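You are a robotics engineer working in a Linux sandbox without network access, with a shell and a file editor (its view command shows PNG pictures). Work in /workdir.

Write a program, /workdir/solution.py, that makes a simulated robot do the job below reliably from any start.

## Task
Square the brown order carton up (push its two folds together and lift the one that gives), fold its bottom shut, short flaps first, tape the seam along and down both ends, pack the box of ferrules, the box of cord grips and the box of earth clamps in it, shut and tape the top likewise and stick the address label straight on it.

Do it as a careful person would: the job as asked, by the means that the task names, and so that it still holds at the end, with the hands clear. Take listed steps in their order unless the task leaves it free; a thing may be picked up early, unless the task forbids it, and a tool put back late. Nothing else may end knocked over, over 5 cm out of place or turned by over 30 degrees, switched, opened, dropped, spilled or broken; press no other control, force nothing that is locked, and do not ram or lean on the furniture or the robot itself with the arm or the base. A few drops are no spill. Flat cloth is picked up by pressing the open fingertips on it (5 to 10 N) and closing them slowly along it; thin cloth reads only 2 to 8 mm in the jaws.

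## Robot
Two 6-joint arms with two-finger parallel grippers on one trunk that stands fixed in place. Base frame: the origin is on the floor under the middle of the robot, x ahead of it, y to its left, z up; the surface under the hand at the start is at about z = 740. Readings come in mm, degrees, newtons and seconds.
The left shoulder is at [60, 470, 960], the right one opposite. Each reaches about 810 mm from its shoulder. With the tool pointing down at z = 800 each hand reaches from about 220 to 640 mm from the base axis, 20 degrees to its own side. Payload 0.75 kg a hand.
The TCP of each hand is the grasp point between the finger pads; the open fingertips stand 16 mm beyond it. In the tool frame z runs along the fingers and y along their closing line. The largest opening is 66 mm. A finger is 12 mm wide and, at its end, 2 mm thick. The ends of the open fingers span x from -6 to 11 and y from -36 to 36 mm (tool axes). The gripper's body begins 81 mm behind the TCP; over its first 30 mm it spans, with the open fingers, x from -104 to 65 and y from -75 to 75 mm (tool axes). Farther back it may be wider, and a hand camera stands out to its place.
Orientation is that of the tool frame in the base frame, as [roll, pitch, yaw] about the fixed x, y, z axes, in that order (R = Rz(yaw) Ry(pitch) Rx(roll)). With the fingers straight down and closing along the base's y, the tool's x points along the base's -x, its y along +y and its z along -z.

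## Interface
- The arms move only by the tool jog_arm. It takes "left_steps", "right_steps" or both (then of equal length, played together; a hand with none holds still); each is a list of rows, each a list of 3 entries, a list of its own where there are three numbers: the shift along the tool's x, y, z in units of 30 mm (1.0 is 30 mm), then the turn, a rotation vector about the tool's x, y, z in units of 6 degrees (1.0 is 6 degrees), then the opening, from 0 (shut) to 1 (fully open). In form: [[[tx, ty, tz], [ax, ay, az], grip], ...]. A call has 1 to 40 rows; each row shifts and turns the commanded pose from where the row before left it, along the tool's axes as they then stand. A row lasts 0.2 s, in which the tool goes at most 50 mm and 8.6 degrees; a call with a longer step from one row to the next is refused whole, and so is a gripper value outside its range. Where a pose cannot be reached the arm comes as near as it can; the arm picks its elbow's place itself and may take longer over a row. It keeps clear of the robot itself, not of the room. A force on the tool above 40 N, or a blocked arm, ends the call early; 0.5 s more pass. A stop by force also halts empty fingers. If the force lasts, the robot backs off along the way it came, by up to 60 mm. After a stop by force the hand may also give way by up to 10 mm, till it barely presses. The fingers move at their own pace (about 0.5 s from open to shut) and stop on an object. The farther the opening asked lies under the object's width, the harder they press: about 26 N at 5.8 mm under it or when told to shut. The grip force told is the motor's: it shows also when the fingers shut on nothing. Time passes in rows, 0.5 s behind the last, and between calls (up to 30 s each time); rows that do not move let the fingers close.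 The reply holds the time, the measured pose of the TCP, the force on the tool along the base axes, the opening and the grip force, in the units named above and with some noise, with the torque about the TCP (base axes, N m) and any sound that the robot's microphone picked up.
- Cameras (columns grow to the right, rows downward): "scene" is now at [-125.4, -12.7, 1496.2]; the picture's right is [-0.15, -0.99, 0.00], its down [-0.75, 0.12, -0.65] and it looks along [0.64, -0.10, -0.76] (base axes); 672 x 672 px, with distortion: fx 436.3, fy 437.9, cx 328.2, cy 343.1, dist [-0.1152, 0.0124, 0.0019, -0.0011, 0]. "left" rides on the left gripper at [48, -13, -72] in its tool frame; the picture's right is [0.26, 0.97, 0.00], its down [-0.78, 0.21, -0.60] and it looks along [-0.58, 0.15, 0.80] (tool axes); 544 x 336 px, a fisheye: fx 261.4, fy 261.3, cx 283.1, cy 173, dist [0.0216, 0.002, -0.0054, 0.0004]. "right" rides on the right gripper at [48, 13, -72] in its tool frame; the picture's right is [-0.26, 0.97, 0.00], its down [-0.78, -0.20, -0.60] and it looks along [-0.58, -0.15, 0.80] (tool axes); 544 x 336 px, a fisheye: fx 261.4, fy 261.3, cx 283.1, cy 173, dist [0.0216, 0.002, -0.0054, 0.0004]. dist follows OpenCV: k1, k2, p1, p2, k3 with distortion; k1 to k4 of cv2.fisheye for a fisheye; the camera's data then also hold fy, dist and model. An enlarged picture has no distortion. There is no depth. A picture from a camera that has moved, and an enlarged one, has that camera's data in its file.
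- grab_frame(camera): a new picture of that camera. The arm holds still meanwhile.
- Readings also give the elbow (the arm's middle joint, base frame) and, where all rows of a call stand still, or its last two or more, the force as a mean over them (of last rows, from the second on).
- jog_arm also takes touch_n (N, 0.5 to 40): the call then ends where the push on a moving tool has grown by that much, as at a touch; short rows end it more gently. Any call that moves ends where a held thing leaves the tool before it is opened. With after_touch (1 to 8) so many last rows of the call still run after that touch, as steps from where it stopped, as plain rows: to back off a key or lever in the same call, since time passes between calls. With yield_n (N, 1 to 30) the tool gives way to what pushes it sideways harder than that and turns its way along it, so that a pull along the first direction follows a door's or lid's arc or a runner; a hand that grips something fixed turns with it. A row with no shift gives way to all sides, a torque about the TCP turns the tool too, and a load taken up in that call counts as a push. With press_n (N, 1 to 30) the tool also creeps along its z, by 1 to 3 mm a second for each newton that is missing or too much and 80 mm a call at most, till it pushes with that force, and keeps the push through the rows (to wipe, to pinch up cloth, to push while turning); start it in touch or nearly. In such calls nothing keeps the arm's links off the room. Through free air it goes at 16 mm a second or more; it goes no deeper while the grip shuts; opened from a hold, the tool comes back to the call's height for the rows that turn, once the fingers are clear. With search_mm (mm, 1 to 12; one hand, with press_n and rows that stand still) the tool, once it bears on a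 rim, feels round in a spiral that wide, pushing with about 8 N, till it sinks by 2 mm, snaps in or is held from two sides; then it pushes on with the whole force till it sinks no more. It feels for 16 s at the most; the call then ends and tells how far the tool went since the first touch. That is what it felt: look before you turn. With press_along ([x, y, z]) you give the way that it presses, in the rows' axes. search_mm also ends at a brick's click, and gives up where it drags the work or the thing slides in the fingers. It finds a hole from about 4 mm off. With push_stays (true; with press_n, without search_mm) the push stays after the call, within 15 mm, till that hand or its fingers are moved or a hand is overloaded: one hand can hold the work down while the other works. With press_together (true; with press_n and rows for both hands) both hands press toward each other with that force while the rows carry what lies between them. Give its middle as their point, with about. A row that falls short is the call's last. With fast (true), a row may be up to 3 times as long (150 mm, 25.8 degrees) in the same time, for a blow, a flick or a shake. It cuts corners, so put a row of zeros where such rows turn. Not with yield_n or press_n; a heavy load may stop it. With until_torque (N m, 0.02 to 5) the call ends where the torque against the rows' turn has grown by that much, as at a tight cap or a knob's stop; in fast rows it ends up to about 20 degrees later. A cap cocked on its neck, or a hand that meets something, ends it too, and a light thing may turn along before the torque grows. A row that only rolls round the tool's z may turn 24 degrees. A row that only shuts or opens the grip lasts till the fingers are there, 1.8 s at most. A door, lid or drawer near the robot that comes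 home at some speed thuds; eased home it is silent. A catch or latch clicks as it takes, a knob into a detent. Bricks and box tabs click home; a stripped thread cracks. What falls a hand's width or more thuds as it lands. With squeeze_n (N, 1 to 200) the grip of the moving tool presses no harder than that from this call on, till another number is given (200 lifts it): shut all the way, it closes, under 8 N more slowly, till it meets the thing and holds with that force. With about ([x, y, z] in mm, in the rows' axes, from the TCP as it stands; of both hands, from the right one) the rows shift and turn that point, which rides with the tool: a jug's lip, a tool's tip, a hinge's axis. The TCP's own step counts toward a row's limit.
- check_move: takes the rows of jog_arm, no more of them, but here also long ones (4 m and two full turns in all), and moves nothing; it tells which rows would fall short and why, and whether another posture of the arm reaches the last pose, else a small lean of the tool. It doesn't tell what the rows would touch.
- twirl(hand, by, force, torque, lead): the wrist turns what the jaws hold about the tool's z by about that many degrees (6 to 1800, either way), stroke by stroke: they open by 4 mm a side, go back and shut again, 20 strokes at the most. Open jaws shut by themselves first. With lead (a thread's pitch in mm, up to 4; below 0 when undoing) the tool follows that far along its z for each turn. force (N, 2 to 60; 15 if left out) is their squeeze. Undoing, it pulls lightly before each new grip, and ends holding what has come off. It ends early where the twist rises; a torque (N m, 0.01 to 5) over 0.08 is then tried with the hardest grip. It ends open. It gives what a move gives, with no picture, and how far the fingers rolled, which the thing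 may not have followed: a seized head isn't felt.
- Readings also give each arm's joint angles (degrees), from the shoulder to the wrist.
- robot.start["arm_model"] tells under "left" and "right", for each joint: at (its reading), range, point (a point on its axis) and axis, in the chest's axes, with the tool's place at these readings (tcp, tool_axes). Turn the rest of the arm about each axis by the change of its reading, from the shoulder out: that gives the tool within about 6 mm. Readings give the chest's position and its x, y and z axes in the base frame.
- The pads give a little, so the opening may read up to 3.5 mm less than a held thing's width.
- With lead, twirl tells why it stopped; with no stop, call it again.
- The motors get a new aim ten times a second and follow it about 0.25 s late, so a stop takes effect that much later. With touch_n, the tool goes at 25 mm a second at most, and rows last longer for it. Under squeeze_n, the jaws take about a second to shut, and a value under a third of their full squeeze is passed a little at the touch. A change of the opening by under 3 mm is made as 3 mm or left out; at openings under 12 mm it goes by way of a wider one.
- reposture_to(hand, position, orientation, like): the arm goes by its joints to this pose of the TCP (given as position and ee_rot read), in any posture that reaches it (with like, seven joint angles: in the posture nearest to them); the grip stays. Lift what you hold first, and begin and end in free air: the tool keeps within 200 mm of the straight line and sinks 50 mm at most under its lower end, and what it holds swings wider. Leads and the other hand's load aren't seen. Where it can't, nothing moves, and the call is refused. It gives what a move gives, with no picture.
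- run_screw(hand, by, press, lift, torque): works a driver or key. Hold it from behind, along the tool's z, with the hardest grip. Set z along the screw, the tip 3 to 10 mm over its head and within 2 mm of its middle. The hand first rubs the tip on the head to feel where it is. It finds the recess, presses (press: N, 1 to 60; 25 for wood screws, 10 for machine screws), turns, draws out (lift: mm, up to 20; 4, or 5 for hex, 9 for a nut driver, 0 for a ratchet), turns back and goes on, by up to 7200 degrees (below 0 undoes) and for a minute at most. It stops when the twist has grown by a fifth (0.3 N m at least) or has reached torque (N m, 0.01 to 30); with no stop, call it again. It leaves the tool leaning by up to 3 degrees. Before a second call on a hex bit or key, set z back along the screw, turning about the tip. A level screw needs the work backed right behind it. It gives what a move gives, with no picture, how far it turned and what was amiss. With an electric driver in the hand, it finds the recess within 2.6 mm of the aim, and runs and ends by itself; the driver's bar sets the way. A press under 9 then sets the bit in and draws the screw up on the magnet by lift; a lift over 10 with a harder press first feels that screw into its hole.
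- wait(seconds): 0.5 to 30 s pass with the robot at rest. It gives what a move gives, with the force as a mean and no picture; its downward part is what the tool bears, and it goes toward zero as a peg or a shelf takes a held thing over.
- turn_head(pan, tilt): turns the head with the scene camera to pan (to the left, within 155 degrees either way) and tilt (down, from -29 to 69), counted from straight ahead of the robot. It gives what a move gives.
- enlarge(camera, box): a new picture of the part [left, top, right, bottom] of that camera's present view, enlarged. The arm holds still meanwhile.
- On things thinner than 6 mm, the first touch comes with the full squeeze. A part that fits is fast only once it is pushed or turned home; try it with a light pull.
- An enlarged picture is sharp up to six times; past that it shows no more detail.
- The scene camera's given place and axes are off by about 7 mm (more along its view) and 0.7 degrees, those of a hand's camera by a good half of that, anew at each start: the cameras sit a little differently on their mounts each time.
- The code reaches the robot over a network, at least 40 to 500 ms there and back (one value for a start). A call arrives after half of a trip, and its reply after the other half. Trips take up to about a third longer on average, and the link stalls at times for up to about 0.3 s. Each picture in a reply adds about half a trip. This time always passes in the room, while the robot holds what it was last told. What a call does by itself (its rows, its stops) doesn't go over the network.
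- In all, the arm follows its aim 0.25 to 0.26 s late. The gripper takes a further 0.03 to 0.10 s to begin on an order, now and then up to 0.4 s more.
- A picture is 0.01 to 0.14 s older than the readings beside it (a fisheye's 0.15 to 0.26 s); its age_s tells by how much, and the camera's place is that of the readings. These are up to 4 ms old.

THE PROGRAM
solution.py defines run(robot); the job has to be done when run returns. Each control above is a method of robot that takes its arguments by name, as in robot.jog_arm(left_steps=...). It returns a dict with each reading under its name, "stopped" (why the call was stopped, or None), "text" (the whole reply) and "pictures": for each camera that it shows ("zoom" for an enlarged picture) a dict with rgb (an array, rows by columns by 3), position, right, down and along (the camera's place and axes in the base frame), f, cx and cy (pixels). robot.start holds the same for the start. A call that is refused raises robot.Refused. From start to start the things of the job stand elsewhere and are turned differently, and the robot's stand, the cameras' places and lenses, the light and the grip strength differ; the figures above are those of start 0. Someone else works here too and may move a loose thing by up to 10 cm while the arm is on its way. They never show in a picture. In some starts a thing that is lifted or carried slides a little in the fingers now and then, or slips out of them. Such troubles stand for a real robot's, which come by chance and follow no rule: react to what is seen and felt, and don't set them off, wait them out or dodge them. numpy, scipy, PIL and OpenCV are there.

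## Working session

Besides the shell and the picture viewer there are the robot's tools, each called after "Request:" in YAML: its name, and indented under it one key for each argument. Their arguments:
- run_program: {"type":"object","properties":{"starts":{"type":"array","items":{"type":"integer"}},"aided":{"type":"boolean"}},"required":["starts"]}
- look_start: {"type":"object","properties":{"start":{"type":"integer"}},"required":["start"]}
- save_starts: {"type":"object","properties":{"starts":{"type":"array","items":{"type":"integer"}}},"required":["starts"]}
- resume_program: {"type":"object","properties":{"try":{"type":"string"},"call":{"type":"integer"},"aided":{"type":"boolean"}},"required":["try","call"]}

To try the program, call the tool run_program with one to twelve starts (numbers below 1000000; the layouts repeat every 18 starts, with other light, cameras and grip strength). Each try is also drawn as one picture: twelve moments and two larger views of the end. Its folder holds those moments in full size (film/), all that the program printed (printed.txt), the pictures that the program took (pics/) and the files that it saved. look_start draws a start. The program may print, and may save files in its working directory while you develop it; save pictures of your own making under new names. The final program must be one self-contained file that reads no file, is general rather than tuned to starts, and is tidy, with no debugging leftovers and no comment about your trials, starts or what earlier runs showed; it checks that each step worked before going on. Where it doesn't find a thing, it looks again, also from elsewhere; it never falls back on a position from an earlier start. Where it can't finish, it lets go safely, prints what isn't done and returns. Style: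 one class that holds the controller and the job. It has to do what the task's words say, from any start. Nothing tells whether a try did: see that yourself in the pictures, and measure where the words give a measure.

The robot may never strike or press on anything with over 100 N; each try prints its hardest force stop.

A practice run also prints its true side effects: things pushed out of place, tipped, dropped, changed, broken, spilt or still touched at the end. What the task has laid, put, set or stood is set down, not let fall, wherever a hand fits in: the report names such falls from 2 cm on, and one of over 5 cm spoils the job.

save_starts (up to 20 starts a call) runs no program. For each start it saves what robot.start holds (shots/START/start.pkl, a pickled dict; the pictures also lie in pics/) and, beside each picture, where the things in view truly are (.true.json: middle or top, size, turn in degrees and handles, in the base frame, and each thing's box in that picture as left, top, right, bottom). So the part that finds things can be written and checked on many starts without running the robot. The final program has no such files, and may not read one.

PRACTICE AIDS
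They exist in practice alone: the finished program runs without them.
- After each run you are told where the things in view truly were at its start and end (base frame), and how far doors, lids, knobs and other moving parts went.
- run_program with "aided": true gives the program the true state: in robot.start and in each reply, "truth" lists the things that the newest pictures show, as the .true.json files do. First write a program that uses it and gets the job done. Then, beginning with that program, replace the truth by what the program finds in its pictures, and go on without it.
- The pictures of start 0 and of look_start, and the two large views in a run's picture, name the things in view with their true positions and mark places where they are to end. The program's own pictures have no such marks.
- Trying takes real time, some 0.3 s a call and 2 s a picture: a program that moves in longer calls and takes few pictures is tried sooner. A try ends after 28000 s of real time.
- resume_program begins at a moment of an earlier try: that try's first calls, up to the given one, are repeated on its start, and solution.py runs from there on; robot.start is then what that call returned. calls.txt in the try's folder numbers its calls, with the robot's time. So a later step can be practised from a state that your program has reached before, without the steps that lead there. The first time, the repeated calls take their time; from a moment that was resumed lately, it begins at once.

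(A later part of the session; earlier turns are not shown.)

```bash
cd /workdir; cat src/e_survey.py src/f_square.py
```

```text
    def colours(self, image):
        """Masks of the colours by which the things are known."""
        hue, saturation, value = self.hsv(image, 1)
        masks = {'blue': (abs(hue - 220) < 25) & (saturation > 0.35) & (value > 35),
                 'green': (abs(hue - 135) < 42) & (saturation > 0.28) & (value > 35),
                 'orange': (abs(hue - 29) < 12) & (saturation > 0.68) & (value > 60),
                 'white': (saturation < 0.3) & (value > 140),
                 'brown': (abs(hue - 31) < 12) & (abs(saturation - 0.45) < 0.17) & (value > 70),
                 'wood': (abs(hue - 36) < 14) & (abs(saturation - 0.5) < 0.18) & (value > 70),
                 'dark': value < 95}
        return {name: mask.astype(np.float32) for name, mask in masks.items()}

    def blobs(self, mask, grid, least, bridge=3):
        """The patches of a mask as arrays of places, the largest first."""
        closed = cv2.morphologyEx(mask.astype(np.uint8), cv2.MORPH_CLOSE, np.ones((bridge, bridge)))
        _, labels, stats, _ = cv2.connectedComponentsWithStats(cv2.morphologyEx(closed, cv2.MORPH_OPEN, np.ones((3, 3))))
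        return [grid[labels == label] for label in np.argsort(-stats[1:, 4]) + 1 if stats[label, 4] >= least]

    def rectangle(self, places):
        """Middle, heading of the long side, length and width of the rectangle round some places."""
        middle, (first, second), yaw = cv2.minAreaRect(places[:, :2].astype(np.float32))
        return vec(*middle, places[0, 2]), wrap(yaw + 90 * (first < second), 180), max(first, second), min(first, second)

    def find_gun(self, views):
        """The middle and heading of the lying tape gun, from its green hub and handle."""
        grid = self.table_grid(794)
        masks = self.colours(self.plan_view(views, grid))
        patches = self.blobs(masks['green'], grid, 1200)
        eye = views[0]['position']
        for hub, handle in itertools.permutations(patches[:6], 2):
            middle, _, length, width = self.rectangle(hub)
            rear = on_height(eye, handle - eye, 775).mean(0)
            if 45 < width and length < 85 and self.rectangle(handle)[2] > 90 and abs(norm((middle - rear)[:2]) - 130) < 22:
                yaw = bearing(hub.mean(0) - rear) - 10.4
                return {'centre': level(hub.mean(0) - spin(Z * yaw) @ vec(35, 7.5, 0), 769), 'yaw': yaw}
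        return None

    def find_tray(self, views):
        grid = self.table_grid(748)
        for patch in self.blobs(self.colours(self.plan_view(views, grid))['blue'], grid, 5000, bridge=9):
            middle, yaw, length, width = self.rectangle(patch)
            if 230 < length < 330 and 120 < width < 175:
                return {'centre': middle, 'yaw': yaw}
        return None

    def find_label(self, views):
        """The middle of the label on its feeder and the heading from its free end into the feeder."""
        grid = self.table_grid(815)
        masks = self.colours(self.plan_view(views, grid))
        for patch in self.blobs(masks['white'], grid, 3000, bridge=7):
            middle, yaw, length, width = self.rectangle(patch)
            if abs(length - 100) < 12 and abs(width - 64) < 10:
                beside = middle + lattice((-15, 10, 35), (-43, 43), (0,)) @ spin(Z * yaw).T
                if self.colours(self.plan_view(views, beside[None]))['dark'].mean() > 0.5:
                    return {'centre': middle, 'yaw': yaw}
        return None

    def find_surroundings(self, views):
        """The table's near edge, and the leaflet and the cloth as obstacles."""
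        grid = self.table_grid(step=2)
        masks = self.colours(self.plan_view(views, grid))
        lane = (grid[0, :, 1] > self.gun['centre'][1] + 100) & (grid[0, :, 1] < self.tray['centre'][1] - 100)
        self.near = grid[np.argmax(np.convolve(masks['wood'][:, lane].mean(1) > 0.8, np.ones(8), 'valid') == 8), 0, 0]
        self.far = grid[-1, 0, 0]
        for patch in self.blobs(masks['white'] * (grid[..., 0] > 480), grid, 1500)[:1]:
            ends = [patch[np.argmin(patch @ vec(1, side * 0.7, 0))] for side in (1, -1)]
            if norm(ends[1] - ends[0]) > 250:
                yaw = bearing(ends[1] - ends[0]) - 90
                self.far = min(end[0] for end in ends)
                for back in (0, 30, 60, 90):
                    top = level((ends[0] + ends[1]) / 2 + (back + 60) * heading(yaw), 800 + 2.3 * back)
                    self.obstacles[f'leaflet {back}'] = (top, yaw, 60, 212)
        for patch in self.blobs(masks['orange'] * (grid[..., 1] > self.tray['centre'][1]), grid, 1000)[:1]:
            corner = patch.min(0)
            self.obstacles['cloth'] = (level(corner + (130, 120, 0), 855), 0, 150, 130)

    def find_box(self, view, name, start, reach, swing, z=744):
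        size = BOXES[name]
        paint = self.colours(view['rgb'])['brown' if name == 'ferrules' else 'white']
        place, quality = self.fit_block(view, size, z + size[2], start, reach, swing, paint)
        return {'centre': level(place, z + size[2]), 'yaw': wrap(place[2], 180), 'quality': quality}

    def white_balance(self, views):
        """The gains that give the bare table its usual colour."""
        image = self.plan_view(views, self.table_grid(step=4))
        wood = image[self.woody(image)]
        return WOOD / np.median(wood[wood.sum(1) > np.percentile(wood.sum(1), 45)], axis=0)

    def table_views(self):
        return [self.look(vec(450, y, TABLE), 250) for y in (-530, -240, 50, 340)]

    def mark_obstacles(self):
        self.obstacles['tray'] = (level(self.tray['centre'], 790), self.tray['yaw'], 125, 56)
        self.obstacles['feeder'] = (level(self.label['centre'] + 22 * heading(self.label['yaw']), 817),
                                    self.label['yaw'], 72, 61)
        for name, top, *halves in (('roll', (35, 7.5, 29), 55, 55), ('handle', (-90, -16, 18), 65, 15),
                                   ('roller', (115, -35, 29), 40, 28)):
            self.obstacles[name] = (self.gun['centre'] + spin(self.gun['yaw'] * Z) @ top, self.gun['yaw'], *halves)

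    def locate(self, *states, loose=None, reach=30, swing=12, **expected):
        """Finds the carton in one of some states, near where it is expected or else farther off."""
        guesses = [{**self.carton, **expected, **state} for state in states or [{}]]
        best = None
        for reach, swing in ((reach, swing), (130, 44)):
            view = self.look(level(guesses[0]['centre'], TABLE + (5 if guesses[0]['angle'] < 10 else 100)), 190 + reach)
            for guess in guesses:
                fit = self.fit_carton(view, guess, reach, swing, loose or {})
                best = fit if best is None or fit[1] > best[1] else best
                if best[1] > 0.3:
                    break
            if best[1] > 0.2:
                break
        if best[1] < 0.15:
            raise RuntimeError('the carton is not to be seen as expected')
        self.view = view
        return self.note_carton(best[0])

    def note_carton(self, carton):
        self.carton = carton
        faces = carton_faces(self.carton)
        corners = np.vstack([faces[:, 0], faces[:, 0] + faces[:, 2], faces.sum(1)])
        extent = abs((corners - self.carton['centre']) @ spin(Z * self.carton['yaw'])).max(0)
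        self.obstacles['carton'] = (level(self.carton['centre'], extent[2]), self.carton['yaw'], *extent[:2])
        return self.carton

    def survey(self):
        """Finds all things of the job and calibrates the arms against the scene camera."""
        self.park()
        for _ in range(3):
            line = vec(420, -120, 800) - self.robot.start['pictures']['scene']['position']
            self.robot.turn_head(pan=bearing(line), tilt=float(np.degrees(np.arcsin(-unit(line)[2]))))
            self.overview = self.camera(self.robot.grab_frame(camera='scene')['pictures']['scene'])
            self.tint = self.tint * self.white_balance([dict(self.overview, rgb=self.overview['rgb'] * self.tint)])
            views = self.table_views()
            self.gun, self.tray, self.label = self.find_gun(views), self.find_tray(views), self.find_label(views)
            if not (self.gun and self.tray and self.label):
                continue
            self.carton = {'lie': 'tube', 'angle': 2, 'flaps': [0] * 4, 'yaw': 0,
                           'centre': level((self.gun['centre'] + self.tray['centre']) / 2, 0)}
            flat = self.locate(reach=130, swing=32)
            self.card_hue = float(np.median(self.hsv(self.view['rgb'], 1.5)[0][self.silhouette(self.view, carton_faces(flat)) > 0]))
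            if self.calibrate(views, flat):
                break
        else:
            raise RuntimeError('the things of the job could not be made out')
        views = [dict(view, **{key: self.camera(self.overview, self.scene_error)[key] for key in ('position', 'axes')})
                 for view in views]
        self.gun, self.tray, self.label = (self.find_gun(views) or self.gun, self.find_tray(views) or self.tray,
                                           self.find_label(views) or self.label)
        self.find_surroundings(views)
        self.mark_obstacles()
        del self.obstacles['unknown']
        self.locate()


    # ------------------------------------------------------------------ squaring the carton up

    def tray_edge(self):
        return self.tray['centre'][1] - 146 * abs(sind(self.tray['yaw'])) - 71 * abs(cosd(self.tray['yaw']))

    def taping_site(self):
        return vec(max(360, self.near + 92), min(-150, self.tray_edge() - 104), 0)

    def drag_blank(self):
        """Slides the flat carton to where both hands reach its folds."""
        site = vec(max(325, self.near + 105), self.tray_edge() - 228, 0)
        site[1] = np.clip(self.gun['centre'][1] + 300, site[1], site[1] + 12)
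        for _ in range(3):
            if norm(self.carton['centre'] - site) < 14 and abs(self.carton['yaw']) < 5:
                return
            carton = self.approach(self.locate, lambda carton: {
                'right': (level(carton['centre'], 815), frame(-Z, -heading(carton['yaw'])), 66)})
            start, axes = level(carton['centre'], 749), frame(-Z, -heading(carton['yaw']))
            push = 3.5 * unit(site - carton['centre']) - 10 * Z
            self.move(10, right=[(start + 12 * Z, axes), (start, axes, 66, -10 * Z)])
            self.move(10, 2, right=[(level(site, 749), frame(-Z, -X), 66, push)] * 2 + [(level(site, 830), None)])
            self.locate(centre=site, yaw=0)

    def fold_poses(self, carton):
        """Poses of the shut left fingers at the left fold and of the outer right finger at the right fold."""
        ahead = heading(carton['yaw'])
        right = np.cross(ahead, Z)
        fold = level(carton['centre'] - (100 + 70 * cosd(carton['angle'])) * right, TABLE)

        def stop(out, up, lean=20, roll=None):
            roll = reach if roll is None else roll
            lean = min(lean, 23 - roll / 5)
            axes = frame(spin(roll * right) @ (sind(lean) * right - cosd(lean) * Z), spin(-roll * Z) @ right)
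            return fold - out * right + up * Z - 3 * axes[:, 0], axes, 0

        def fork(angle, out, up, lean=15):
            axes = frame(-sind(lean) * right - cosd(lean) * Z, -ahead)
            corner = fold + (200 + 140 * cosd(angle) + out) * right + (3.5 + 140 * sind(angle) + up) * Z
            return corner + 33 * axes[:, 1], axes, 66

        reach = next((roll for roll in (0, 8, 16, 24) if all(
            inverse('left', *stop(-25, up, roll=roll)[:2]) is not None for up in (0, 60))), 30)
        return fold, right, stop, fork

    def push_folds(self):
        """Pushes the folds together, lifts the right one, and bends the tube past square, since it springs back."""
        def plan(carton):
            _, _, stop, fork = self.fold_poses(carton)
            return {'left': stop(12, 60), 'right': fork(carton['angle'], 16, 55)}

        carton = self.approach(self.locate, plan)
        fold, right, stop, fork = self.fold_poses(carton)
        start = carton['angle']
        flat = start < 10
        self.move(12, left=stop(12, 8), right=fork(start, 16, 0))
        floor = -self.feel('left', stop(12, 0), -Z)
        rise = -self.feel('right', fork(start, 16, -8), -Z) if flat else 0
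        self.move(4, rest=2, left=stop(7, floor - 2), right=fork(start, 10, rise))
        self.settle('right', within=1.2)
        self.move(3, left=stop(2.5, floor - 2), right=fork(start, 0, rise))
        arc = [step for step in ((2, 9, 8, 20, 15), (12, 14, 12, 20, 15), (12, 20, 13, 20, 15), (20, 20, 13, 20, 15),
                                 (30, 16, 12, 20, 15), (45, 12, 9, 22, 15), (60, 9, 7, 24, 18), (76, 6, 6, 24, 14))
               if step[0] >= start]
        for angle, push, brace, left_lean, right_lean in arc:
            toward = unit((200 + 140 * cosd(angle)) * right + 140 * sind(angle) * Z)
            self.move(5, rest=2, left=(*stop(2.5, floor - 2, left_lean), brace * toward - 3 * Z),
                      right=(*fork(angle, -2, rise, right_lean), -push * toward))
        self.move(5, left=[stop(5, floor - 2, 24), stop(17, floor + 2, 24)],
                  right=[(*fork(angle, -2, rise, 12), -3 * right - 10 * Z) for angle in (80, 86)])
        self.move(15, rest=0, left=[stop(28, 50, 24), stop(70, 170, 24)])
        self.park('left')
        self.move(6, right=[(*fork(angle, -2, rise, lean), -push * (0.2 * right + Z)) for angle, lean, push in
                            ((95, 10, 10), (110, 5, 6), (120, 2, 5), (130, 0, 4), (141, 0, 4))])
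        self.now = self.robot.wait(seconds=4)
        self.move(8, right=[fork(125, 0, 5, 0), fork(105, 8, 12, 0), fork(80, 15, 25, 0), fork(80, 25, 70, 0)])
        self.park()
        return level(fold, 0), right

    def square(self):
        if self.carton['angle'] < 10:
            self.drag_blank()
        if self.carton['angle'] < 78:
            fold, right = self.push_folds()
            self.locate(*[{'angle': angle, 'centre': fold + (100 + 70 * cosd(angle)) * right} for angle in (87, 65, 40, 2)])
        if self.carton['angle'] < 78:
            raise RuntimeError('the carton is not square')

    def stand(self):
        """Takes the lying tube by its upper bottom flap and stands it bottom up."""
        def held(carton, centre, tip_up, turn=0, bend=20, back=0):
            ahead = heading(carton['yaw'])
            left = np.cross(Z, ahead)
            body = spin(turn * Z) @ spin(tip_up * left)
            flap = body @ spin(bend * left)
            fingers = cosd(15) * ahead + sind(15) * left
            axes = flap @ frame(fingers, np.cross(-Z, fingers))
            hinge = centre + body @ (72 * sind(carton['angle']) * Z - 57.5 * ahead - 70 * cosd(carton['angle']) * left)
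            return hinge - 43 * flap @ ahead - back * axes[:, 2], axes

        def lying(carton):
            return level(carton['centre'], TABLE + 3.5 + 70 * sind(carton['angle']))

        if self.carton['lie'] == 'tube':
            carton = self.approach(self.locate, lambda carton: {'right': (*held(carton, lying(carton), 0, back=48), 66)})
            centre, site, turn = lying(carton), self.taping_site(), TAPING_YAW - 95 - carton['yaw']
            site[1] = min(site[1], self.tray_edge() - 124) - 14
            tip, axes = held(carton, centre, 0)
            self.move(10, right=[(tip - 8 * Z, axes), (tip - 8 * Z, axes, 25), (tip, axes, 10)])
            self.grip('right', 0)
            way = []
            for part in np.linspace(0.04, 1, 25):
                angle, turned = np.interp(part, (0, 0.55, 0.75), (0, 75, 90)), np.interp(part, (0.42, 0.95), (0, 1))
                height = 125.5 * sind(angle) + 73.5 * cosd(angle) + np.interp(part, (0, 0.4), (4, 24))
                way.append(held(carton, level(centre + turned ** 2 * (site - centre), TABLE + height), angle, turned * turn))
            down = level(site, TABLE + 124.5)
            self.move(18, 5, right=way)
            self.move(6, right=[held(carton, down, 90, turn), held(carton, down, 90, turn, bend=0)])
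            self.grip('right', 40)
            self.move(12, right=held(carton, down, 90, turn, bend=0, back=70))
            self.park()
            self.locate({'lie': 'legs', 'centre': site, 'yaw': TAPING_YAW, 'angle': carton['angle']}, {})
        if self.carton['lie'] != 'legs':
            raise RuntimeError('the carton does not stand')
```

```bash
cd /workdir; cat src/g_flaps.py src/h_tape.py
```

```text
    # ------------------------------------------------------------------ folding the flaps

    def hinge(self, carton, flap):
        """The middle of a flap's hinge, and the way into the carton from there."""
        inward = heading(carton['yaw'] - 90 * flap)
        height = {'legs': 179, 'upright': 110.5}[carton['lie']] + 4 * (flap % 2)
        return level(carton['centre'] - (70 if flap % 2 else 100) * inward, TABLE + height), inward

    def see_flap(self, flap, low, high):
        """How far a flap is folded, within the range that the last move on it leaves possible."""
        self.park('right')
        return self.locate(loose={flap: (low, high)})['flaps'][flap]

    def crease(self, flap, gap):
        """Squeezes a short flap against the inside of its wall, so that it springs back no higher than level."""
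        def pose(carton, inside, up, opening):
            hinge, inward = self.hinge(carton, flap)
            left = np.cross(Z, heading(carton['yaw']))
            axes = spin(-6 * np.cross(Z, inward)) @ frame(-Z, -left)
            inner = axes[:, 1] * np.sign(axes[:, 1] @ inward)
            return hinge + 5 * left + inside * inward + up * Z - opening / 2 * inner, axes, opening

        carton = self.approach(self.locate, lambda carton: {'right': pose(carton, 90, 92, 66)}, self.carton)
        self.move(12, right=[pose(carton, 45, 60, 66), pose(carton, 45, -28, 66)])
        self.move(5, rest=3, right=[pose(carton, max(opening - 7, 14), -28, opening) for opening in (56, 48, 40, 32, 26, gap)])
        if carton['lie'] == 'upright':
            self.now = self.robot.wait(seconds=6)
        self.move(12, right=[pose(carton, 45, -28, 66), pose(carton, 45, 45, 66), pose(carton, 90, 92, 66)])
        self.carton['flaps'][flap] = 90

    def wedge(self, flap):
        """Wedges a flap over with the slanted back of the shut fingers, and pushes it flat."""
        def pose(carton, inside, up, lean):
            hinge, inward = self.hinge(carton, flap)
            camera_side = heading(carton['yaw'] - (180 if flap % 2 else 90))
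            return (hinge + (25 if flap % 2 else -5) * camera_side + inside * inward + up * Z,
                    spin(lean * np.cross(Z, inward)) @ frame(-Z, camera_side), 0)

        def on_edge(carton, angle, up):
            lean, run = np.interp(angle, (7, 35), (18, 35)), np.interp(angle, (0, 60), (16, 36))
            return pose(carton, 70 * sind(angle) - run * cosd(67 - lean) - 5,
                        70 * cosd(angle) - run * sind(67 - lean) + 3 + up, lean)

        start = np.clip(self.carton['flaps'][flap], -10, 50)
        carton = self.approach(self.locate, lambda carton: {'right': on_edge(carton, start, 36)}, self.carton)
        angles = np.linspace(start, 60, 13)
        self.move(5, right=[on_edge(carton, angle, -8) for angle in angles[:5]])
        if norm(self.miss('right')) > 17:
            self.move(12, right=on_edge(carton, start, 36))
            raise RuntimeError('a flap is jammed')
        flat = ((26, 6, 33), (28, -1, 18), (36, -7, 5)) if flap % 2 else ((28, 6, 33), (32, -4, 18), (38, -16, 5))
        self.move(5, right=[on_edge(carton, angle, -8) for angle in angles[5:]] + [pose(carton, *point) for point in flat])
        self.move(12, right=[pose(carton, 34, 30, 5), pose(carton, 28, 85, 10)])
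        self.carton['flaps'][flap] = 47

    def fold_over(self, flap):
        for _ in range(3):
            if self.carton['flaps'][flap] < 33:
                self.wedge(flap)
                self.see_flap(flap, -10, 65 if flap else 52)
        if self.carton['flaps'][flap] < 33:
            raise RuntimeError('a flap does not fold')

    def lid(self):
        """The middle of the shut flaps' upper face, the way along the seam and the way to the left."""
        ahead = heading(self.carton['yaw'])
        return level(self.carton['centre'], self.hinge(self.carton, 1)[0][2] + 0.5), ahead, np.cross(Z, ahead)

    def hold_flaps(self, along, aside, force):
        """Lays the shut left fingers on the long flaps, and so shuts them and holds the carton down."""
        top, ahead, left = self.lid()
        spot = top + along * ahead + aside * left
        over = spot + min(0, aside) * 1.7 * left
        for angle in (104, 108, 112, 117, 123):
            axes = frame(-sind(66) * heading(self.carton['yaw'] + angle) - cosd(66) * Z, Z)
            q = inverse('left', over + 72 * Z, axes)
            if q is not None and q[2] > 22:
                break
        self.travel(left=(over + 72 * Z, axes, 0))
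        self.move(6, left=[(over + 50 * Z, axes), ((over + spot) / 2 + 22 * Z, axes, 0, -3 * Z)])
        self.move(6, rest=2, left=(spot + 5 * Z, axes, 0, -force * Z))

    def release_flaps(self):
        self.move(15, rest=0, left=(self.target('left')[0] + 65 * Z, None))
        self.park('left')

    def fold_flaps(self):
        """Folds the short flaps in for good, and the long ones as far as they will stay.

        The left hand holds the first long flap flat, so that no short one is in the way of the second.
        """
        if self.locate(loose={1: (-10, 65)} if self.carton['flaps'][1] > 80 else None)['flaps'][1] < 20:
            for flap in (0, 2):
                self.fold_over(flap)
                for count, gap in enumerate((15, 13, 13)):
                    if self.carton['flaps'][flap] < 87 or count == 0:
                        self.crease(flap, gap)
                        self.see_flap(flap, 45 if flap else 60, 100)
                if self.carton['flaps'][flap] < 78:
                    raise RuntimeError('a short flap stands too high')
        self.fold_over(1)
        self.hold_flaps(0, 30, 8)
        self.carton['flaps'][1] = 90
        self.locate()
        self.fold_over(3)
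        self.release_flaps()
        if min(self.locate(loose={1: (20, 65), 3: (20, 65)}, flaps=[90, 47, 90, 47])['flaps'][1::2]) < 33:
            raise RuntimeError('a long flap stands too high')

    # ------------------------------------------------------------------ taping

    def gun_grasp(self, gun, offset=np.zeros(3)):
        """The right hand's pose at the lying gun, shifted in the gun's own axes."""
        turn = spin(gun['yaw'] * Z)
        return gun['centre'] + turn @ (self.hold[0] + offset), turn @ self.hold[1]

    def gun_pose(self, roller, ahead, tilt):
        """The right hand's pose that has the gun on edge, with its nose tilted down and its roller at a place."""
        nose = cosd(tilt) * ahead - sind(tilt) * Z
        turn = np.column_stack([nose, sind(tilt) * ahead + cosd(tilt) * Z, np.cross(ahead, Z)])
        return roller + turn @ (self.hold[0] - ROLLER), turn @ self.hold[1], 0

    def set_hold(self, tip, lean):
        """Notes where in the gun's own axes the fingertips hold it, and how far back the hand leans."""
        self.hold = (tip, frame(vec(sind(lean), 0, -cosd(lean)), -X))
        self.lever['right'] = (ROLLER - tip) @ self.hold[1]

    def see_gun(self):
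        for radius in (210, 330):
            gun = self.find_gun([self.look(self.gun['centre'], radius)])
            if gun:
                self.gun = gun
                self.mark_obstacles()
                return gun
        raise RuntimeError('the tape gun is not to be seen')

    def take_gun(self):
        gun = self.see_gun()
        for lean in (38, 41, 34):
            self.set_hold(vec(-38, -16, -14), lean)
            q = inverse('right', *self.gun_grasp(gun))
            if q is not None and abs(q[4] - self.offset['right'][4]) > 4:
                break
        self.travel(right=(*self.gun_grasp(gun, vec(-130, 0, 150)), 66))
        gun = self.see_gun()
        if self.gun_home is None or norm(gun['centre'] - self.gun_home['centre']) > 35:
            self.gun_home = gun
        self.travel(right=(*self.gun_grasp(gun, vec(-35, 0, 62)), 66))
        self.settle('right')
        self.move(22, rest=2, right=self.gun_grasp(gun))
        self.settle('right')
        self.grip('right', 0, 4)
        if not 16 < self.width('right') < 30:
            self.grip('right', 66)
            self.move(22, right=self.gun_grasp(gun, vec(-35, 0, 70)))
            raise RuntimeError('the tape gun was missed')
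        self.holding['right'] = 'gun'
        self.load['right'] = ((vec(15, -5, 0) - self.hold[0]) @ self.hold[1], 4.5)
        self.move(25, right=self.gun_grasp(gun, 75 * Z))
        self.set_hold(vec(-38, -17, -11), 41)
        self.carried['right'] = (np.vstack(GUN_PARTS) - self.hold[0]) @ self.hold[1]
        for part in ('roll', 'handle', 'roller'):
            del self.obstacles[part]

    def show_gun(self):
        place = vec(400, min(self.carton['centre'][1] - 175, -330), 905)
        self.travel(right=self.gun_pose(place, heading(bearing(place - self.overview['position'])), 85))

    def see_hold(self):
        """Shows the gun edge-on to the scene camera, to learn how it has settled in the fingers."""
        self.show_gun()
        tip, axes = self.pose('right')
        view = self.look(tip - 30 * Z, 210)
        tape, clear = self.card_map(view['rgb'])
        green = (2 * self.colours(view['rgb'])['green'] - 1) * clear

        def score(values):
            held = frame(vec(sind(values[2]), 0, -cosd(values[2])), -X)
            roll, handle, nose = (cv2.fillConvexPoly(np.zeros(tape.shape, np.uint8), cv2.convexHull(np.int32(
                16 * project(view, tip + (part - (values[0], -20, values[1])) @ held @ axes.T))), 1, cv2.LINE_8, 4) > 0
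                for part in GUN_PARTS)
            return (tape[(roll | nose) & ~handle].sum() + green[handle].sum()) / (roll | nose | handle).sum()

        values, quality = climb(score, (-40, -16, 40), (4, 4, 3), 4)
        self.parts = quality
        if quality < 0.3 or self.width('right') < 12:
            raise RuntimeError('the tape gun is not in the hand as it should be')
        self.set_hold(vec(values[0] + 7, -17, values[1] + 4), values[2] - 1)

    def put_gun_back(self):
        if self.width('right') > 12:
            self.gun = self.gun_home
            self.travel(right=(*self.gun_grasp(self.gun, 70 * Z), 0))
            self.settle('right')
            self.move(12, right=[self.gun_grasp(self.gun, 12 * Z), self.gun_grasp(self.gun, 5 * Z)])
            self.load['right'] = (np.zeros(3), 0)
            self.move(rest=2, right=self.gun_grasp(self.gun, -Z))
            self.grip('right', 66, 4)
            self.move(22, right=self.gun_grasp(self.gun, vec(-40, 0, 66)))
        self.empty('right')
        self.mark_obstacles()

    def roll(self, *points, speed):
        """Takes the roller through (along the seam, above the lid, push along, push down)."""
        top, ahead, _ = self.lid()
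        self.move(speed, 3, rest=2, right=[(*self.gun_pose(top + along * ahead + up * Z, ahead, 23), push * ahead - down * Z)
                                           for along, up, push, down in points])

    def press_roller(self, along, up, push, down):
        """Sets the roller on a face with a push, and returns the place (along, up) where it bears that push."""
        place, way = vec(along, up), unit(vec(push, -down))
        for _ in range(3):
            self.roll((*place, push, down), speed=5)
            miss = way @ (self.miss('right') @ self.lid()[1], self.miss('right')[2])
            place += way * np.clip(miss, -6, 6)
            if abs(miss) < 3:
                break
        return place

    def stroke(self, start, firmer):
        """Draws the roller from a place on the seam along it, and presses the tape down the near end bit by bit."""
        top, ahead, _ = self.lid()
        self.travel(0.8, right=(*self.gun_pose(top + min(start - 40, 0) * ahead + 85 * Z, ahead, 23), True))
        self.roll((start, 45, 0, 0), speed=12)
        self.settle('right')
        self.roll((start, 24, 0, 0), speed=12)
        down, push = 5.3 + firmer, 4.4 + firmer
        up = self.press_roller(start, 15, 0, down)[1]
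        heights = up - vec(26, 18, 34, 42, 50, 58, 65)
        self.roll((-99, up, -0.5, down), (-111, up - 4, 1, 3), (-124, up - 12, 0, 0), (-128, heights[0], 0, 0), speed=7)
        wall = self.press_roller(-118, heights[0], push, 0)[0]
        for last, height in zip(heights, heights[1:]):
            self.roll((wall - 4, last, 0, 0), (wall - 4, height, 0, 0), (wall, height, push, 0), speed=8)
        self.roll((wall - 12, heights[-1], 0, 0), (-150, 40, 0, 0), speed=12)

    def see_tape(self, reach):
        """Whether tape runs down the near end, and along the seam as far as reach."""
        loose = (3,) if self.goal['left'][2].any() else (1, 3)
        shut = min(self.locate(loose=dict.fromkeys(loose, (35, 90)))['flaps'][1::2]) > 80
        axes, top = carton_axes(self.carton).T, self.lid()[0]
        seam = top + lattice(np.arange(-90, reach + 1, 5), (-12, 12), (0,)) @ axes
        end = top + lattice((-103.5,), (-12, 12), np.arange(-10, -41, -5)) @ axes
        tape = self.colours(self.view['rgb'])['orange']
        seam, end = (sample(tape, project(self.view, points)) > 0.5 for points in (seam, end))
        return shut and seam.reshape(-1, 2).any(1).all() and end.reshape(2, -1).any(0).all()

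    def tape(self, first):
        """Shuts the long flaps and tapes the near part of the seam; the second strip overlaps the first."""
        hold, start, reach = ((40, -11), -50, -60) if first else ((0, 48), 66, 90)
        if self.see_tape(reach):
            return
        self.shift(self.taping_site(), TAPING_YAW, 32)
        self.take_gun()
        self.see_hold()
        self.locate()
        self.hold_flaps(*hold, 16)
        if self.locate(loose={3: (35, 90)}, flaps=[90] * 4, reach=15)['flaps'][3] < 80:
            raise RuntimeError('the long flaps are not held shut')
        for firmer in (0, 0.7, 1.4):
            self.stroke(start, firmer)
            self.see_hold()
            if self.see_tape(reach):
                break
        self.release_flaps()
        self.put_gun_back()
        self.park()
        if not self.see_tape(reach):
            raise RuntimeError('the tape does not cover the seam and its end')
```

```bash
cd /workdir; cat src/i_turn.py src/j_pack.py src/k_label.py src/z_run.py
```

```text
    # ------------------------------------------------------------------ turning and shifting the carton

    def carry(self, back, height, *way):
        """Squeezes the long walls between both hands' fingertips and takes them through (place, yaw, tipped forward)."""
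        def poses(spot, yaw, tipped, gap, squeeze=0):
            left, axle = heading(yaw + 90), heading(yaw + 94)
            return {hand: (spot + side * (73.5 + gap) * left,
                           spin((tipped + 5) * axle) @ frame(-side * cosd(lean) * axle - sind(lean) * Z, -Z), 0,
                           squeeze * (0.15 * Z - side * left)) for hand, side in SIDE.items()}

        def spot(carton):
            return level(carton['centre'] - back * heading(carton['yaw']), TABLE + height)

        lean = 5 if self.carton['lie'] == 'upright' else 0
        carton = self.approach(self.locate, lambda carton: {
            hand: (*pose[:3], True) for hand, pose in poses(spot(carton) + 10 * Z, carton['yaw'], 0, 30).items()}, self.carton)
        self.move(10, **poses(spot(carton), carton['yaw'], 0, 10))
        self.settle(*SIDE)
        self.move(4, rest=2, **poses(spot(carton), carton['yaw'], 0, -1.5, 6))
        self.move(7, 4, rest=2, **{hand: [poses(*point, -1.5, 6)[hand] for point in way] for hand in SIDE})
        end, yaw, tipped = way[-1]
        self.move(6, **poses(end + 2 * Z, yaw, tipped, 12))
        self.move(15, **poses(end + 60 * Z, yaw, 0.9 * tipped, 35))
        self.park()

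    def shift(self, site, yaw, within):
        """Slides the standing carton to a site, unless it is there."""
        for _ in range(3):
            carton = self.locate()
            if norm(carton['centre'] - site) < within and abs(carton['yaw'] - yaw) < within / 4:
                return
            height = {'legs': 125, 'upright': 105}[carton['lie']]
            self.carry(0, height, (level(site, TABLE + height), yaw, 0))
            self.carton = dict(self.carton, centre=site, yaw=yaw)
        raise RuntimeError('the carton is not where the work needs it')

    def swivel(self, facing, turn):
        """Turns the carton clockwise with a fingertip of each hand, on the wall that faces some way and the opposite one."""
        def poses(carton, turned, gap, up=0):
            normal = facing + wrap(carton['yaw'] - facing, 90) - turned
            half, aside = (103.5, 44) if abs(wrap(carton['yaw'] - facing, 180)) < 45 else (73.5, 62)
            spot = (half + gap) * heading(normal) + aside * heading(normal - 90)
            middle = level(carton['centre'], self.lid()[0][2] - 19 + up)
            return {'left': (middle + spot, frame(cosd(14) * heading(-72 + turned / 12) - sind(14) * Z, -Z), 0),
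                    'right': (middle - spot, frame(sind(16) * heading(normal) - cosd(16) * Z, -X), 0)}

        carton = self.approach(self.locate, lambda carton: {
            hand: (*pose, hand == 'left') for hand, pose in poses(carton, 0, 24, 50).items()}, self.carton)
        way = [poses(carton, 0, 20), *[poses(carton, turned, 3) for turned in np.linspace(0, turn, 10)],
               poses(carton, turn, 22), poses(carton, turn, 30, 60)]
        self.move(8, **{hand: [both[hand] for both in way] for hand in SIDE})
        self.park()
        self.locate({'yaw': carton['yaw'] - turn}, {'yaw': carton['yaw'] - turn / 2}, {})

    def turn_round(self):
        """Brings the far end of the shut carton to the front."""
        site = self.taping_site()
        if self.locate()['yaw'] > -40 and self.carton['centre'][1] > self.tray_edge() - 138:
            self.shift(vec(site[0], self.tray_edge() - 150, 0), TAPING_YAW, 12)
        for _ in range(4):
            facing = 160 + wrap(self.carton['yaw'] - 160, 90)
            self.swivel(facing, min(facing - 90 - TAPING_YAW, self.carton['yaw'] + 180 - TAPING_YAW))
            if self.carton['yaw'] < TAPING_YAW - 160:
                self.note_carton(dict(self.carton, yaw=self.carton['yaw'] + 180))
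                return
        raise RuntimeError('the carton does not turn round')

    def quarter_turn(self, height, lifted, landed, end):
        middle = level((self.carton['centre'] - 55 * X + end) / 2, TABLE + lifted - 30)
        self.carry(55, height, (middle, self.carton['yaw'] / 2, 40), (level(end, TABLE + lifted), 0, 90),
                   (level(end, TABLE + landed), 0, 90))

    def turn_over(self):
        site = vec(max(335, self.near + 95), self.tray_edge() - 192, 0)
        self.locate()
        if self.carton['lie'] == 'legs':
            self.quarter_turn(125.5, 255, 156, site + 35 * X)
            self.locate({'lie': 'side', 'flaps': [0] * 4, 'angle': 180 - self.carton['angle'], 'centre': site + 35 * X, 'yaw': 0}, {})
        if self.carton['lie'] == 'side':
            self.quarter_turn(122, 230, 114, site + 16 * X)
            self.locate({'lie': 'upright', 'centre': site, 'yaw': 0}, {})
        if self.carton['lie'] != 'upright':
            raise RuntimeError('the carton is not upright')

    # ------------------------------------------------------------------ packing

    def see_box(self, name):
        """A box where it was last seen, or else anywhere round about."""
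        best = None
        known = self.boxes.get(name)
        searches = [(known['centre'], known['yaw'], 15, 8)] if known else []
        searches += [(self.tray['centre'], self.tray['yaw'] + 90, 115, 16), ((known or self.tray)['centre'], 0, 190, 88)]
        for centre, yaw, reach, swing in searches:
            box = self.find_box(self.look(level(centre, 780), 100 + reach), name, vec(*centre[:2], yaw), reach, swing)
            best = box if best is None or box['quality'] > best['quality'] else best
            if best['quality'] > 0.5:
                break
        if best['quality'] < 0.3:
            raise RuntimeError(f'the box of {name} is not to be seen')
        self.boxes[name] = best
        return best

    def box_grasp(self, name, box, end, lean, skew, back=0):
        """Fingertips near one end of a box, with the hand leaning toward its other end."""
        toward = end * heading(box['yaw'] + skew)
        axes = frame(-cosd(lean) * Z - sind(lean) * toward, toward)
        tip = box['centre'] - (BOXES[name][0] / 2 - 28) * end * heading(box['yaw']) - 16 * Z
        return tip - back * axes[:, 2], axes, 66

    def packing_way(self, hand, name, carton):
        """Poses down to where a box is let go and up again, with the cameras threaded in between the flaps.

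        The outer boxes go in with the hand rolled, and each shoves those before it up to the near end.
        """
        def pose(along, across, z, lean):
            return (level(carton['centre'] - along * ahead - across * side, z),
                    spin(roll * left) @ frame(-cosd(lean) * Z - sind(lean) * side, side))

        def shaft(along):
            return [pose(share * along, *rest) for share, *rest in (
                (0.8, middle, 985, 28), (0.8, middle + 3, 925, 22), (0.9, 29, 870, 16), (0.95, 29, 838, 17), (1, 29, 806, 25))]

        down, shove, end, roll = {'ferrules': (38, 40, 40, 14), 'cord grips': (-21, 20, 13, 0),
                                  'earth clamps': (-39, -26, -41, -14)}[name]
        ahead = heading(carton['yaw'])
        left = np.cross(Z, ahead)
        side, middle = SIDE[hand] * left, BOXES[name][0] / 2 - 28
        return shaft(down) + [pose(shove, 29, 804, 25), pose(end, 29, 804, 25), pose(end, 29, 783, 28)], shaft(end)[::-1]

    def plan_pick(self, hand, name, box, skews=(0,)):
        return self.best_posture(hand, ((choice, [self.box_grasp(name, box, *choice, back) for back in (0, 70)])
                                        for skew in skews for choice in itertools.product((1, -1), (34, 40, 46), (skew,))),
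                                 ignore=('tray',))

    def reaches_carton(self, hand, carton, margin=0):
        carton = dict(carton, centre=carton['centre'] + margin * heading(-60 * SIDE[hand]))
        return all(inverse(hand, *pose) is not None for name in BOXES for pose in self.packing_way(hand, name, carton)[0])

    def take_box(self, hand, name, skews=(0,)):
        def plan(box):
            choice[:] = self.plan_pick(hand, name, box, skews) or ()
            if not choice:
                raise RuntimeError(f'the box of {name} is out of reach')
            return {hand: self.box_grasp(name, box, *choice, 70)}

        choice = []
        box = self.approach(lambda: self.see_box(name), plan)
        tip, axes, _ = self.box_grasp(name, box, *choice)
        self.move(12, **{hand: (tip - 26 * axes[:, 2], axes)})
        self.settle(hand)
        self.move(8, **{hand: (tip, axes)})
        self.grip(hand, 0, 4)
        if abs(self.width(hand) + 2 - BOXES[name][1]) > 7 + abs(choice[2]) / 3:
            self.grip(hand, 66)
            self.move(15, **{hand: (tip - 70 * axes[:, 2], axes)})
            raise RuntimeError(f'the box of {name} was missed')
        self.holding[hand] = (name, tip, axes)
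        corners = block_faces(box['centre'], box['yaw'], BOXES[name])
        self.carried[hand] = (np.vstack([corners[:, 0], corners.sum(1)]) - tip) @ axes
        self.move(12, **{hand: (tip + 70 * Z, axes)})

    def set_box_down(self, hand, tip, axes):
        self.travel(**{hand: (tip + 70 * Z, axes, 0)})
        self.move(8, rest=2, **{hand: (tip, axes)})
        self.grip(hand, 66)
        self.empty(hand)
        self.move(15, **{hand: (tip - 70 * axes[:, 2], axes)})

    def put_in(self, hand, name):
        way, back = self.packing_way(hand, name, self.carton)
        self.travel(0.8, **{hand: (*way[0], 0)})
        self.settle(hand)
        for count, pose in enumerate(way[1:], 1):
            if self.width(hand) < 20:
                self.move(12, **{hand: way[count - 1::-1]})
                self.empty(hand)
                raise RuntimeError(f'the box of {name} has slipped out')
            self.move(10 if count < 3 else 6, **{hand: pose})
            if self.miss(hand)[2] > (10 if count < 5 else 22):
                self.move(12, **{hand: way[count - 1::-1]})
                raise RuntimeError(f'the box of {name} does not go in')
        self.grip(hand, min(66, BOXES[name][1] + 7), 4)
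        self.empty(hand)
        self.packed.append(name)
        self.move(10, **{hand: back})

    def pack(self, name):
        if name in self.packed:
            return
        self.locate()
        beside_tray = dict(self.carton, yaw=0, centre=vec(self.carton['centre'][0], min(-40, self.tray_edge() - 86), 0))
        hand = 'left' if self.reaches_carton('left', beside_tray, 10) else 'right'
        if hand == 'right' and not self.plan_pick(hand, name, self.see_box(name)):
            self.take_box('left', name, (0, 12, -12, 24, -24))
            self.hand_over(name)
        if hand == 'left' and not self.reaches_carton(hand, self.carton, 3):
            self.shift(beside_tray['centre'], 0, 12)
        self.take_box(hand, name)
        self.put_in(hand, name)
        self.park()

    def hand_over(self, name):
        """Sets a box down from the left hand on the spot that the ferrules have left, where the right hand reaches it."""
        _, tip, axes = self.holding['left']
        box = self.boxes[name]
        spot = min((self.tray['centre'] + end * 92 * heading(self.tray['yaw']) for end in (1, -1)), key=lambda place: place[0])
        shift = level(spot - box['centre'], 0)
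        self.set_box_down('left', tip + shift, axes)
        self.boxes[name] = dict(box, centre=box['centre'] + shift)
        self.park()

    # ------------------------------------------------------------------ the label

    def see_label(self):
        for radius in (150, 280):
            label = self.find_label([self.look(self.label['centre'], radius)])
            if label:
                self.label = label
                self.mark_obstacles()
                return label
        raise RuntimeError('the label is not to be seen')

    def label_grasp(self, centre, yaw, choice, tilt, back=0, up=0):
        """The left fingertips on the near left corner of a label, one above it and one below."""
        turn, side = choice
        along = heading(yaw + turn)
        tip = centre - 36 * heading(yaw) + 16 * heading(yaw + 90) - back * along + up * Z
        return tip, frame(cosd(tilt) * along - sind(tilt) * Z, side * np.cross(Z, along)), 24

    def stick_label(self):
        self.locate()
        top, ahead, left = self.lid()
        spot, yaw = top + 33 * left, self.carton['yaw']
        label = self.see_label()

        def poses(choice):
            return [self.label_grasp(label['centre'], label['yaw'], choice, 25, back) for back in (0, 45)]

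        def lays(choice):
            return [self.label_grasp(spot, yaw, choice, 14, back, up) for back, up in ((0, 6), (0, 80), (45, 12))]

        choice = self.best_posture('left', ((choice, poses(choice)) for choice in itertools.product((-35, -45, -55, -65, -25), (1, -1))
                                            if self.best_posture('left', [(choice, lays(choice))], ('carton',))), ('feeder',))
        print(choice)
        if not choice:
            raise RuntimeError('the label is out of reach')
        self.travel(left=self.label_grasp(label['centre'], label['yaw'], choice, 25, 45, 10))
        self.settle('left')
        tip, axes, _ = poses(choice)[0]
        self.move(8, left=(tip, axes))
        self.grip('left', 0, 4)
        out = heading(label['yaw'])
        self.move(10, left=[(tip + up * Z - back * out, axes) for back, up in ((10, 15), (60, 60), (70, 130))])
        self.carried['left'] = (lattice((-14, 86), (-48, 16), (0, -45)) @ spin(label['yaw'] * Z).T) @ axes
        self.travel(left=(*self.label_grasp(spot, yaw, choice, 14, up=80)[:2], 0))
        self.settle('left')
        self.look(spot, 150)
        self.move(6, rest=2, left=self.label_grasp(spot, yaw, choice, 14, up=30)[:2])
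        self.look(spot, 150)
        self.move(4, rest=2, left=self.label_grasp(spot, yaw, choice, 14, up=7)[:2])
        self.look(spot, 150)
        axes = frame(-cosd(20) * Z + sind(20) * left, -left)
        self.travel(right=(spot + 28 * ahead + 50 * Z, axes, 30))
        self.move(6, right=[(spot + 28 * ahead + 10 * Z, axes), (spot + 28 * ahead + 2 * Z, axes, 30, -6 * Z)])
        self.look(spot, 150)
        self.grip('left', 12)
        self.move(6, left=[self.label_grasp(spot, yaw, choice, 14, back, up)[:2] for back, up in ((45, 10), (60, 60))])
        self.empty('left')
        self.park('left')
        self.look(spot, 150)
        self.move(6, right=[(spot - 28 * ahead + 2 * Z, axes, 30, -6 * Z)] * 2 + [(spot - 28 * ahead + 60 * Z, axes)])
        self.park()
        self.look(spot, 150)

    # ------------------------------------------------------------------ the job

    def empty(self, hand):
        self.holding[hand] = None
        self.carried[hand], self.lever[hand], self.load[hand] = np.zeros((0, 3)), np.zeros(3), (np.zeros(3), 0)

    def let_go(self):
        """Backs both hands off, puts down what they hold and parks them."""
        for hand in SIDE:
            tip, axes = self.pose(hand)
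            opening = 0 if self.holding[hand] else min(66, self.width(hand) + 12)
            ways = [(tip + back * axes[:, 2] + up * Z, axes, opening) for back, up in ((-40, 70), (-50, 20), (0, 50))]
            for attempt in [functools.partial(self.move, **{hand: way}) for way in ways if tip[2] < 1000]:
                if self.attempt(attempt):
                    break
        for hand, held in self.holding.items():
            if held:
                self.attempt(self.put_gun_back if held == 'gun' else functools.partial(self.set_box_down, hand, *held[1:]))
        for hand in SIDE:
            self.attempt(functools.partial(self.park, hand))

    def attempt(self, action):
        try:
            action()
        except (RuntimeError, self.robot.Refused) as trouble:
            print(trouble)
            return False
        return True

    def close_top(self):
        self.shift(self.taping_site(), TAPING_YAW, 24)
        self.fold_flaps()

    def steps(self):
        def taping(face):
            return [(f'taping one end of its {face}', functools.partial(self.tape, True)), ('turning it round', self.turn_round),
                    (f'taping the other end of its {face}', functools.partial(self.tape, False))]

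        return [('finding the things', self.survey), ('squaring the carton up', self.square),
                ('standing it bottom up', self.stand), ('folding its bottom', self.fold_flaps), *taping('bottom'),
                ('turning it over', self.turn_over),
                *[(f'packing the {name}', functools.partial(self.pack, name)) for name in BOXES],
                ('folding its top', self.close_top), *taping('top'), ('sticking the label on', self.stick_label)]

    def work(self):
        steps = self.steps()
        for done, (_, step) in enumerate(steps):
            for _ in range(3):
                if self.attempt(step):
                    break
                self.let_go()
            else:
                print('Not done: ' + ', '.join(name for name, _ in steps[done:]))
                return
        print('The carton is packed, taped and labelled.')


def run(robot):
    Packer(robot).work()
```

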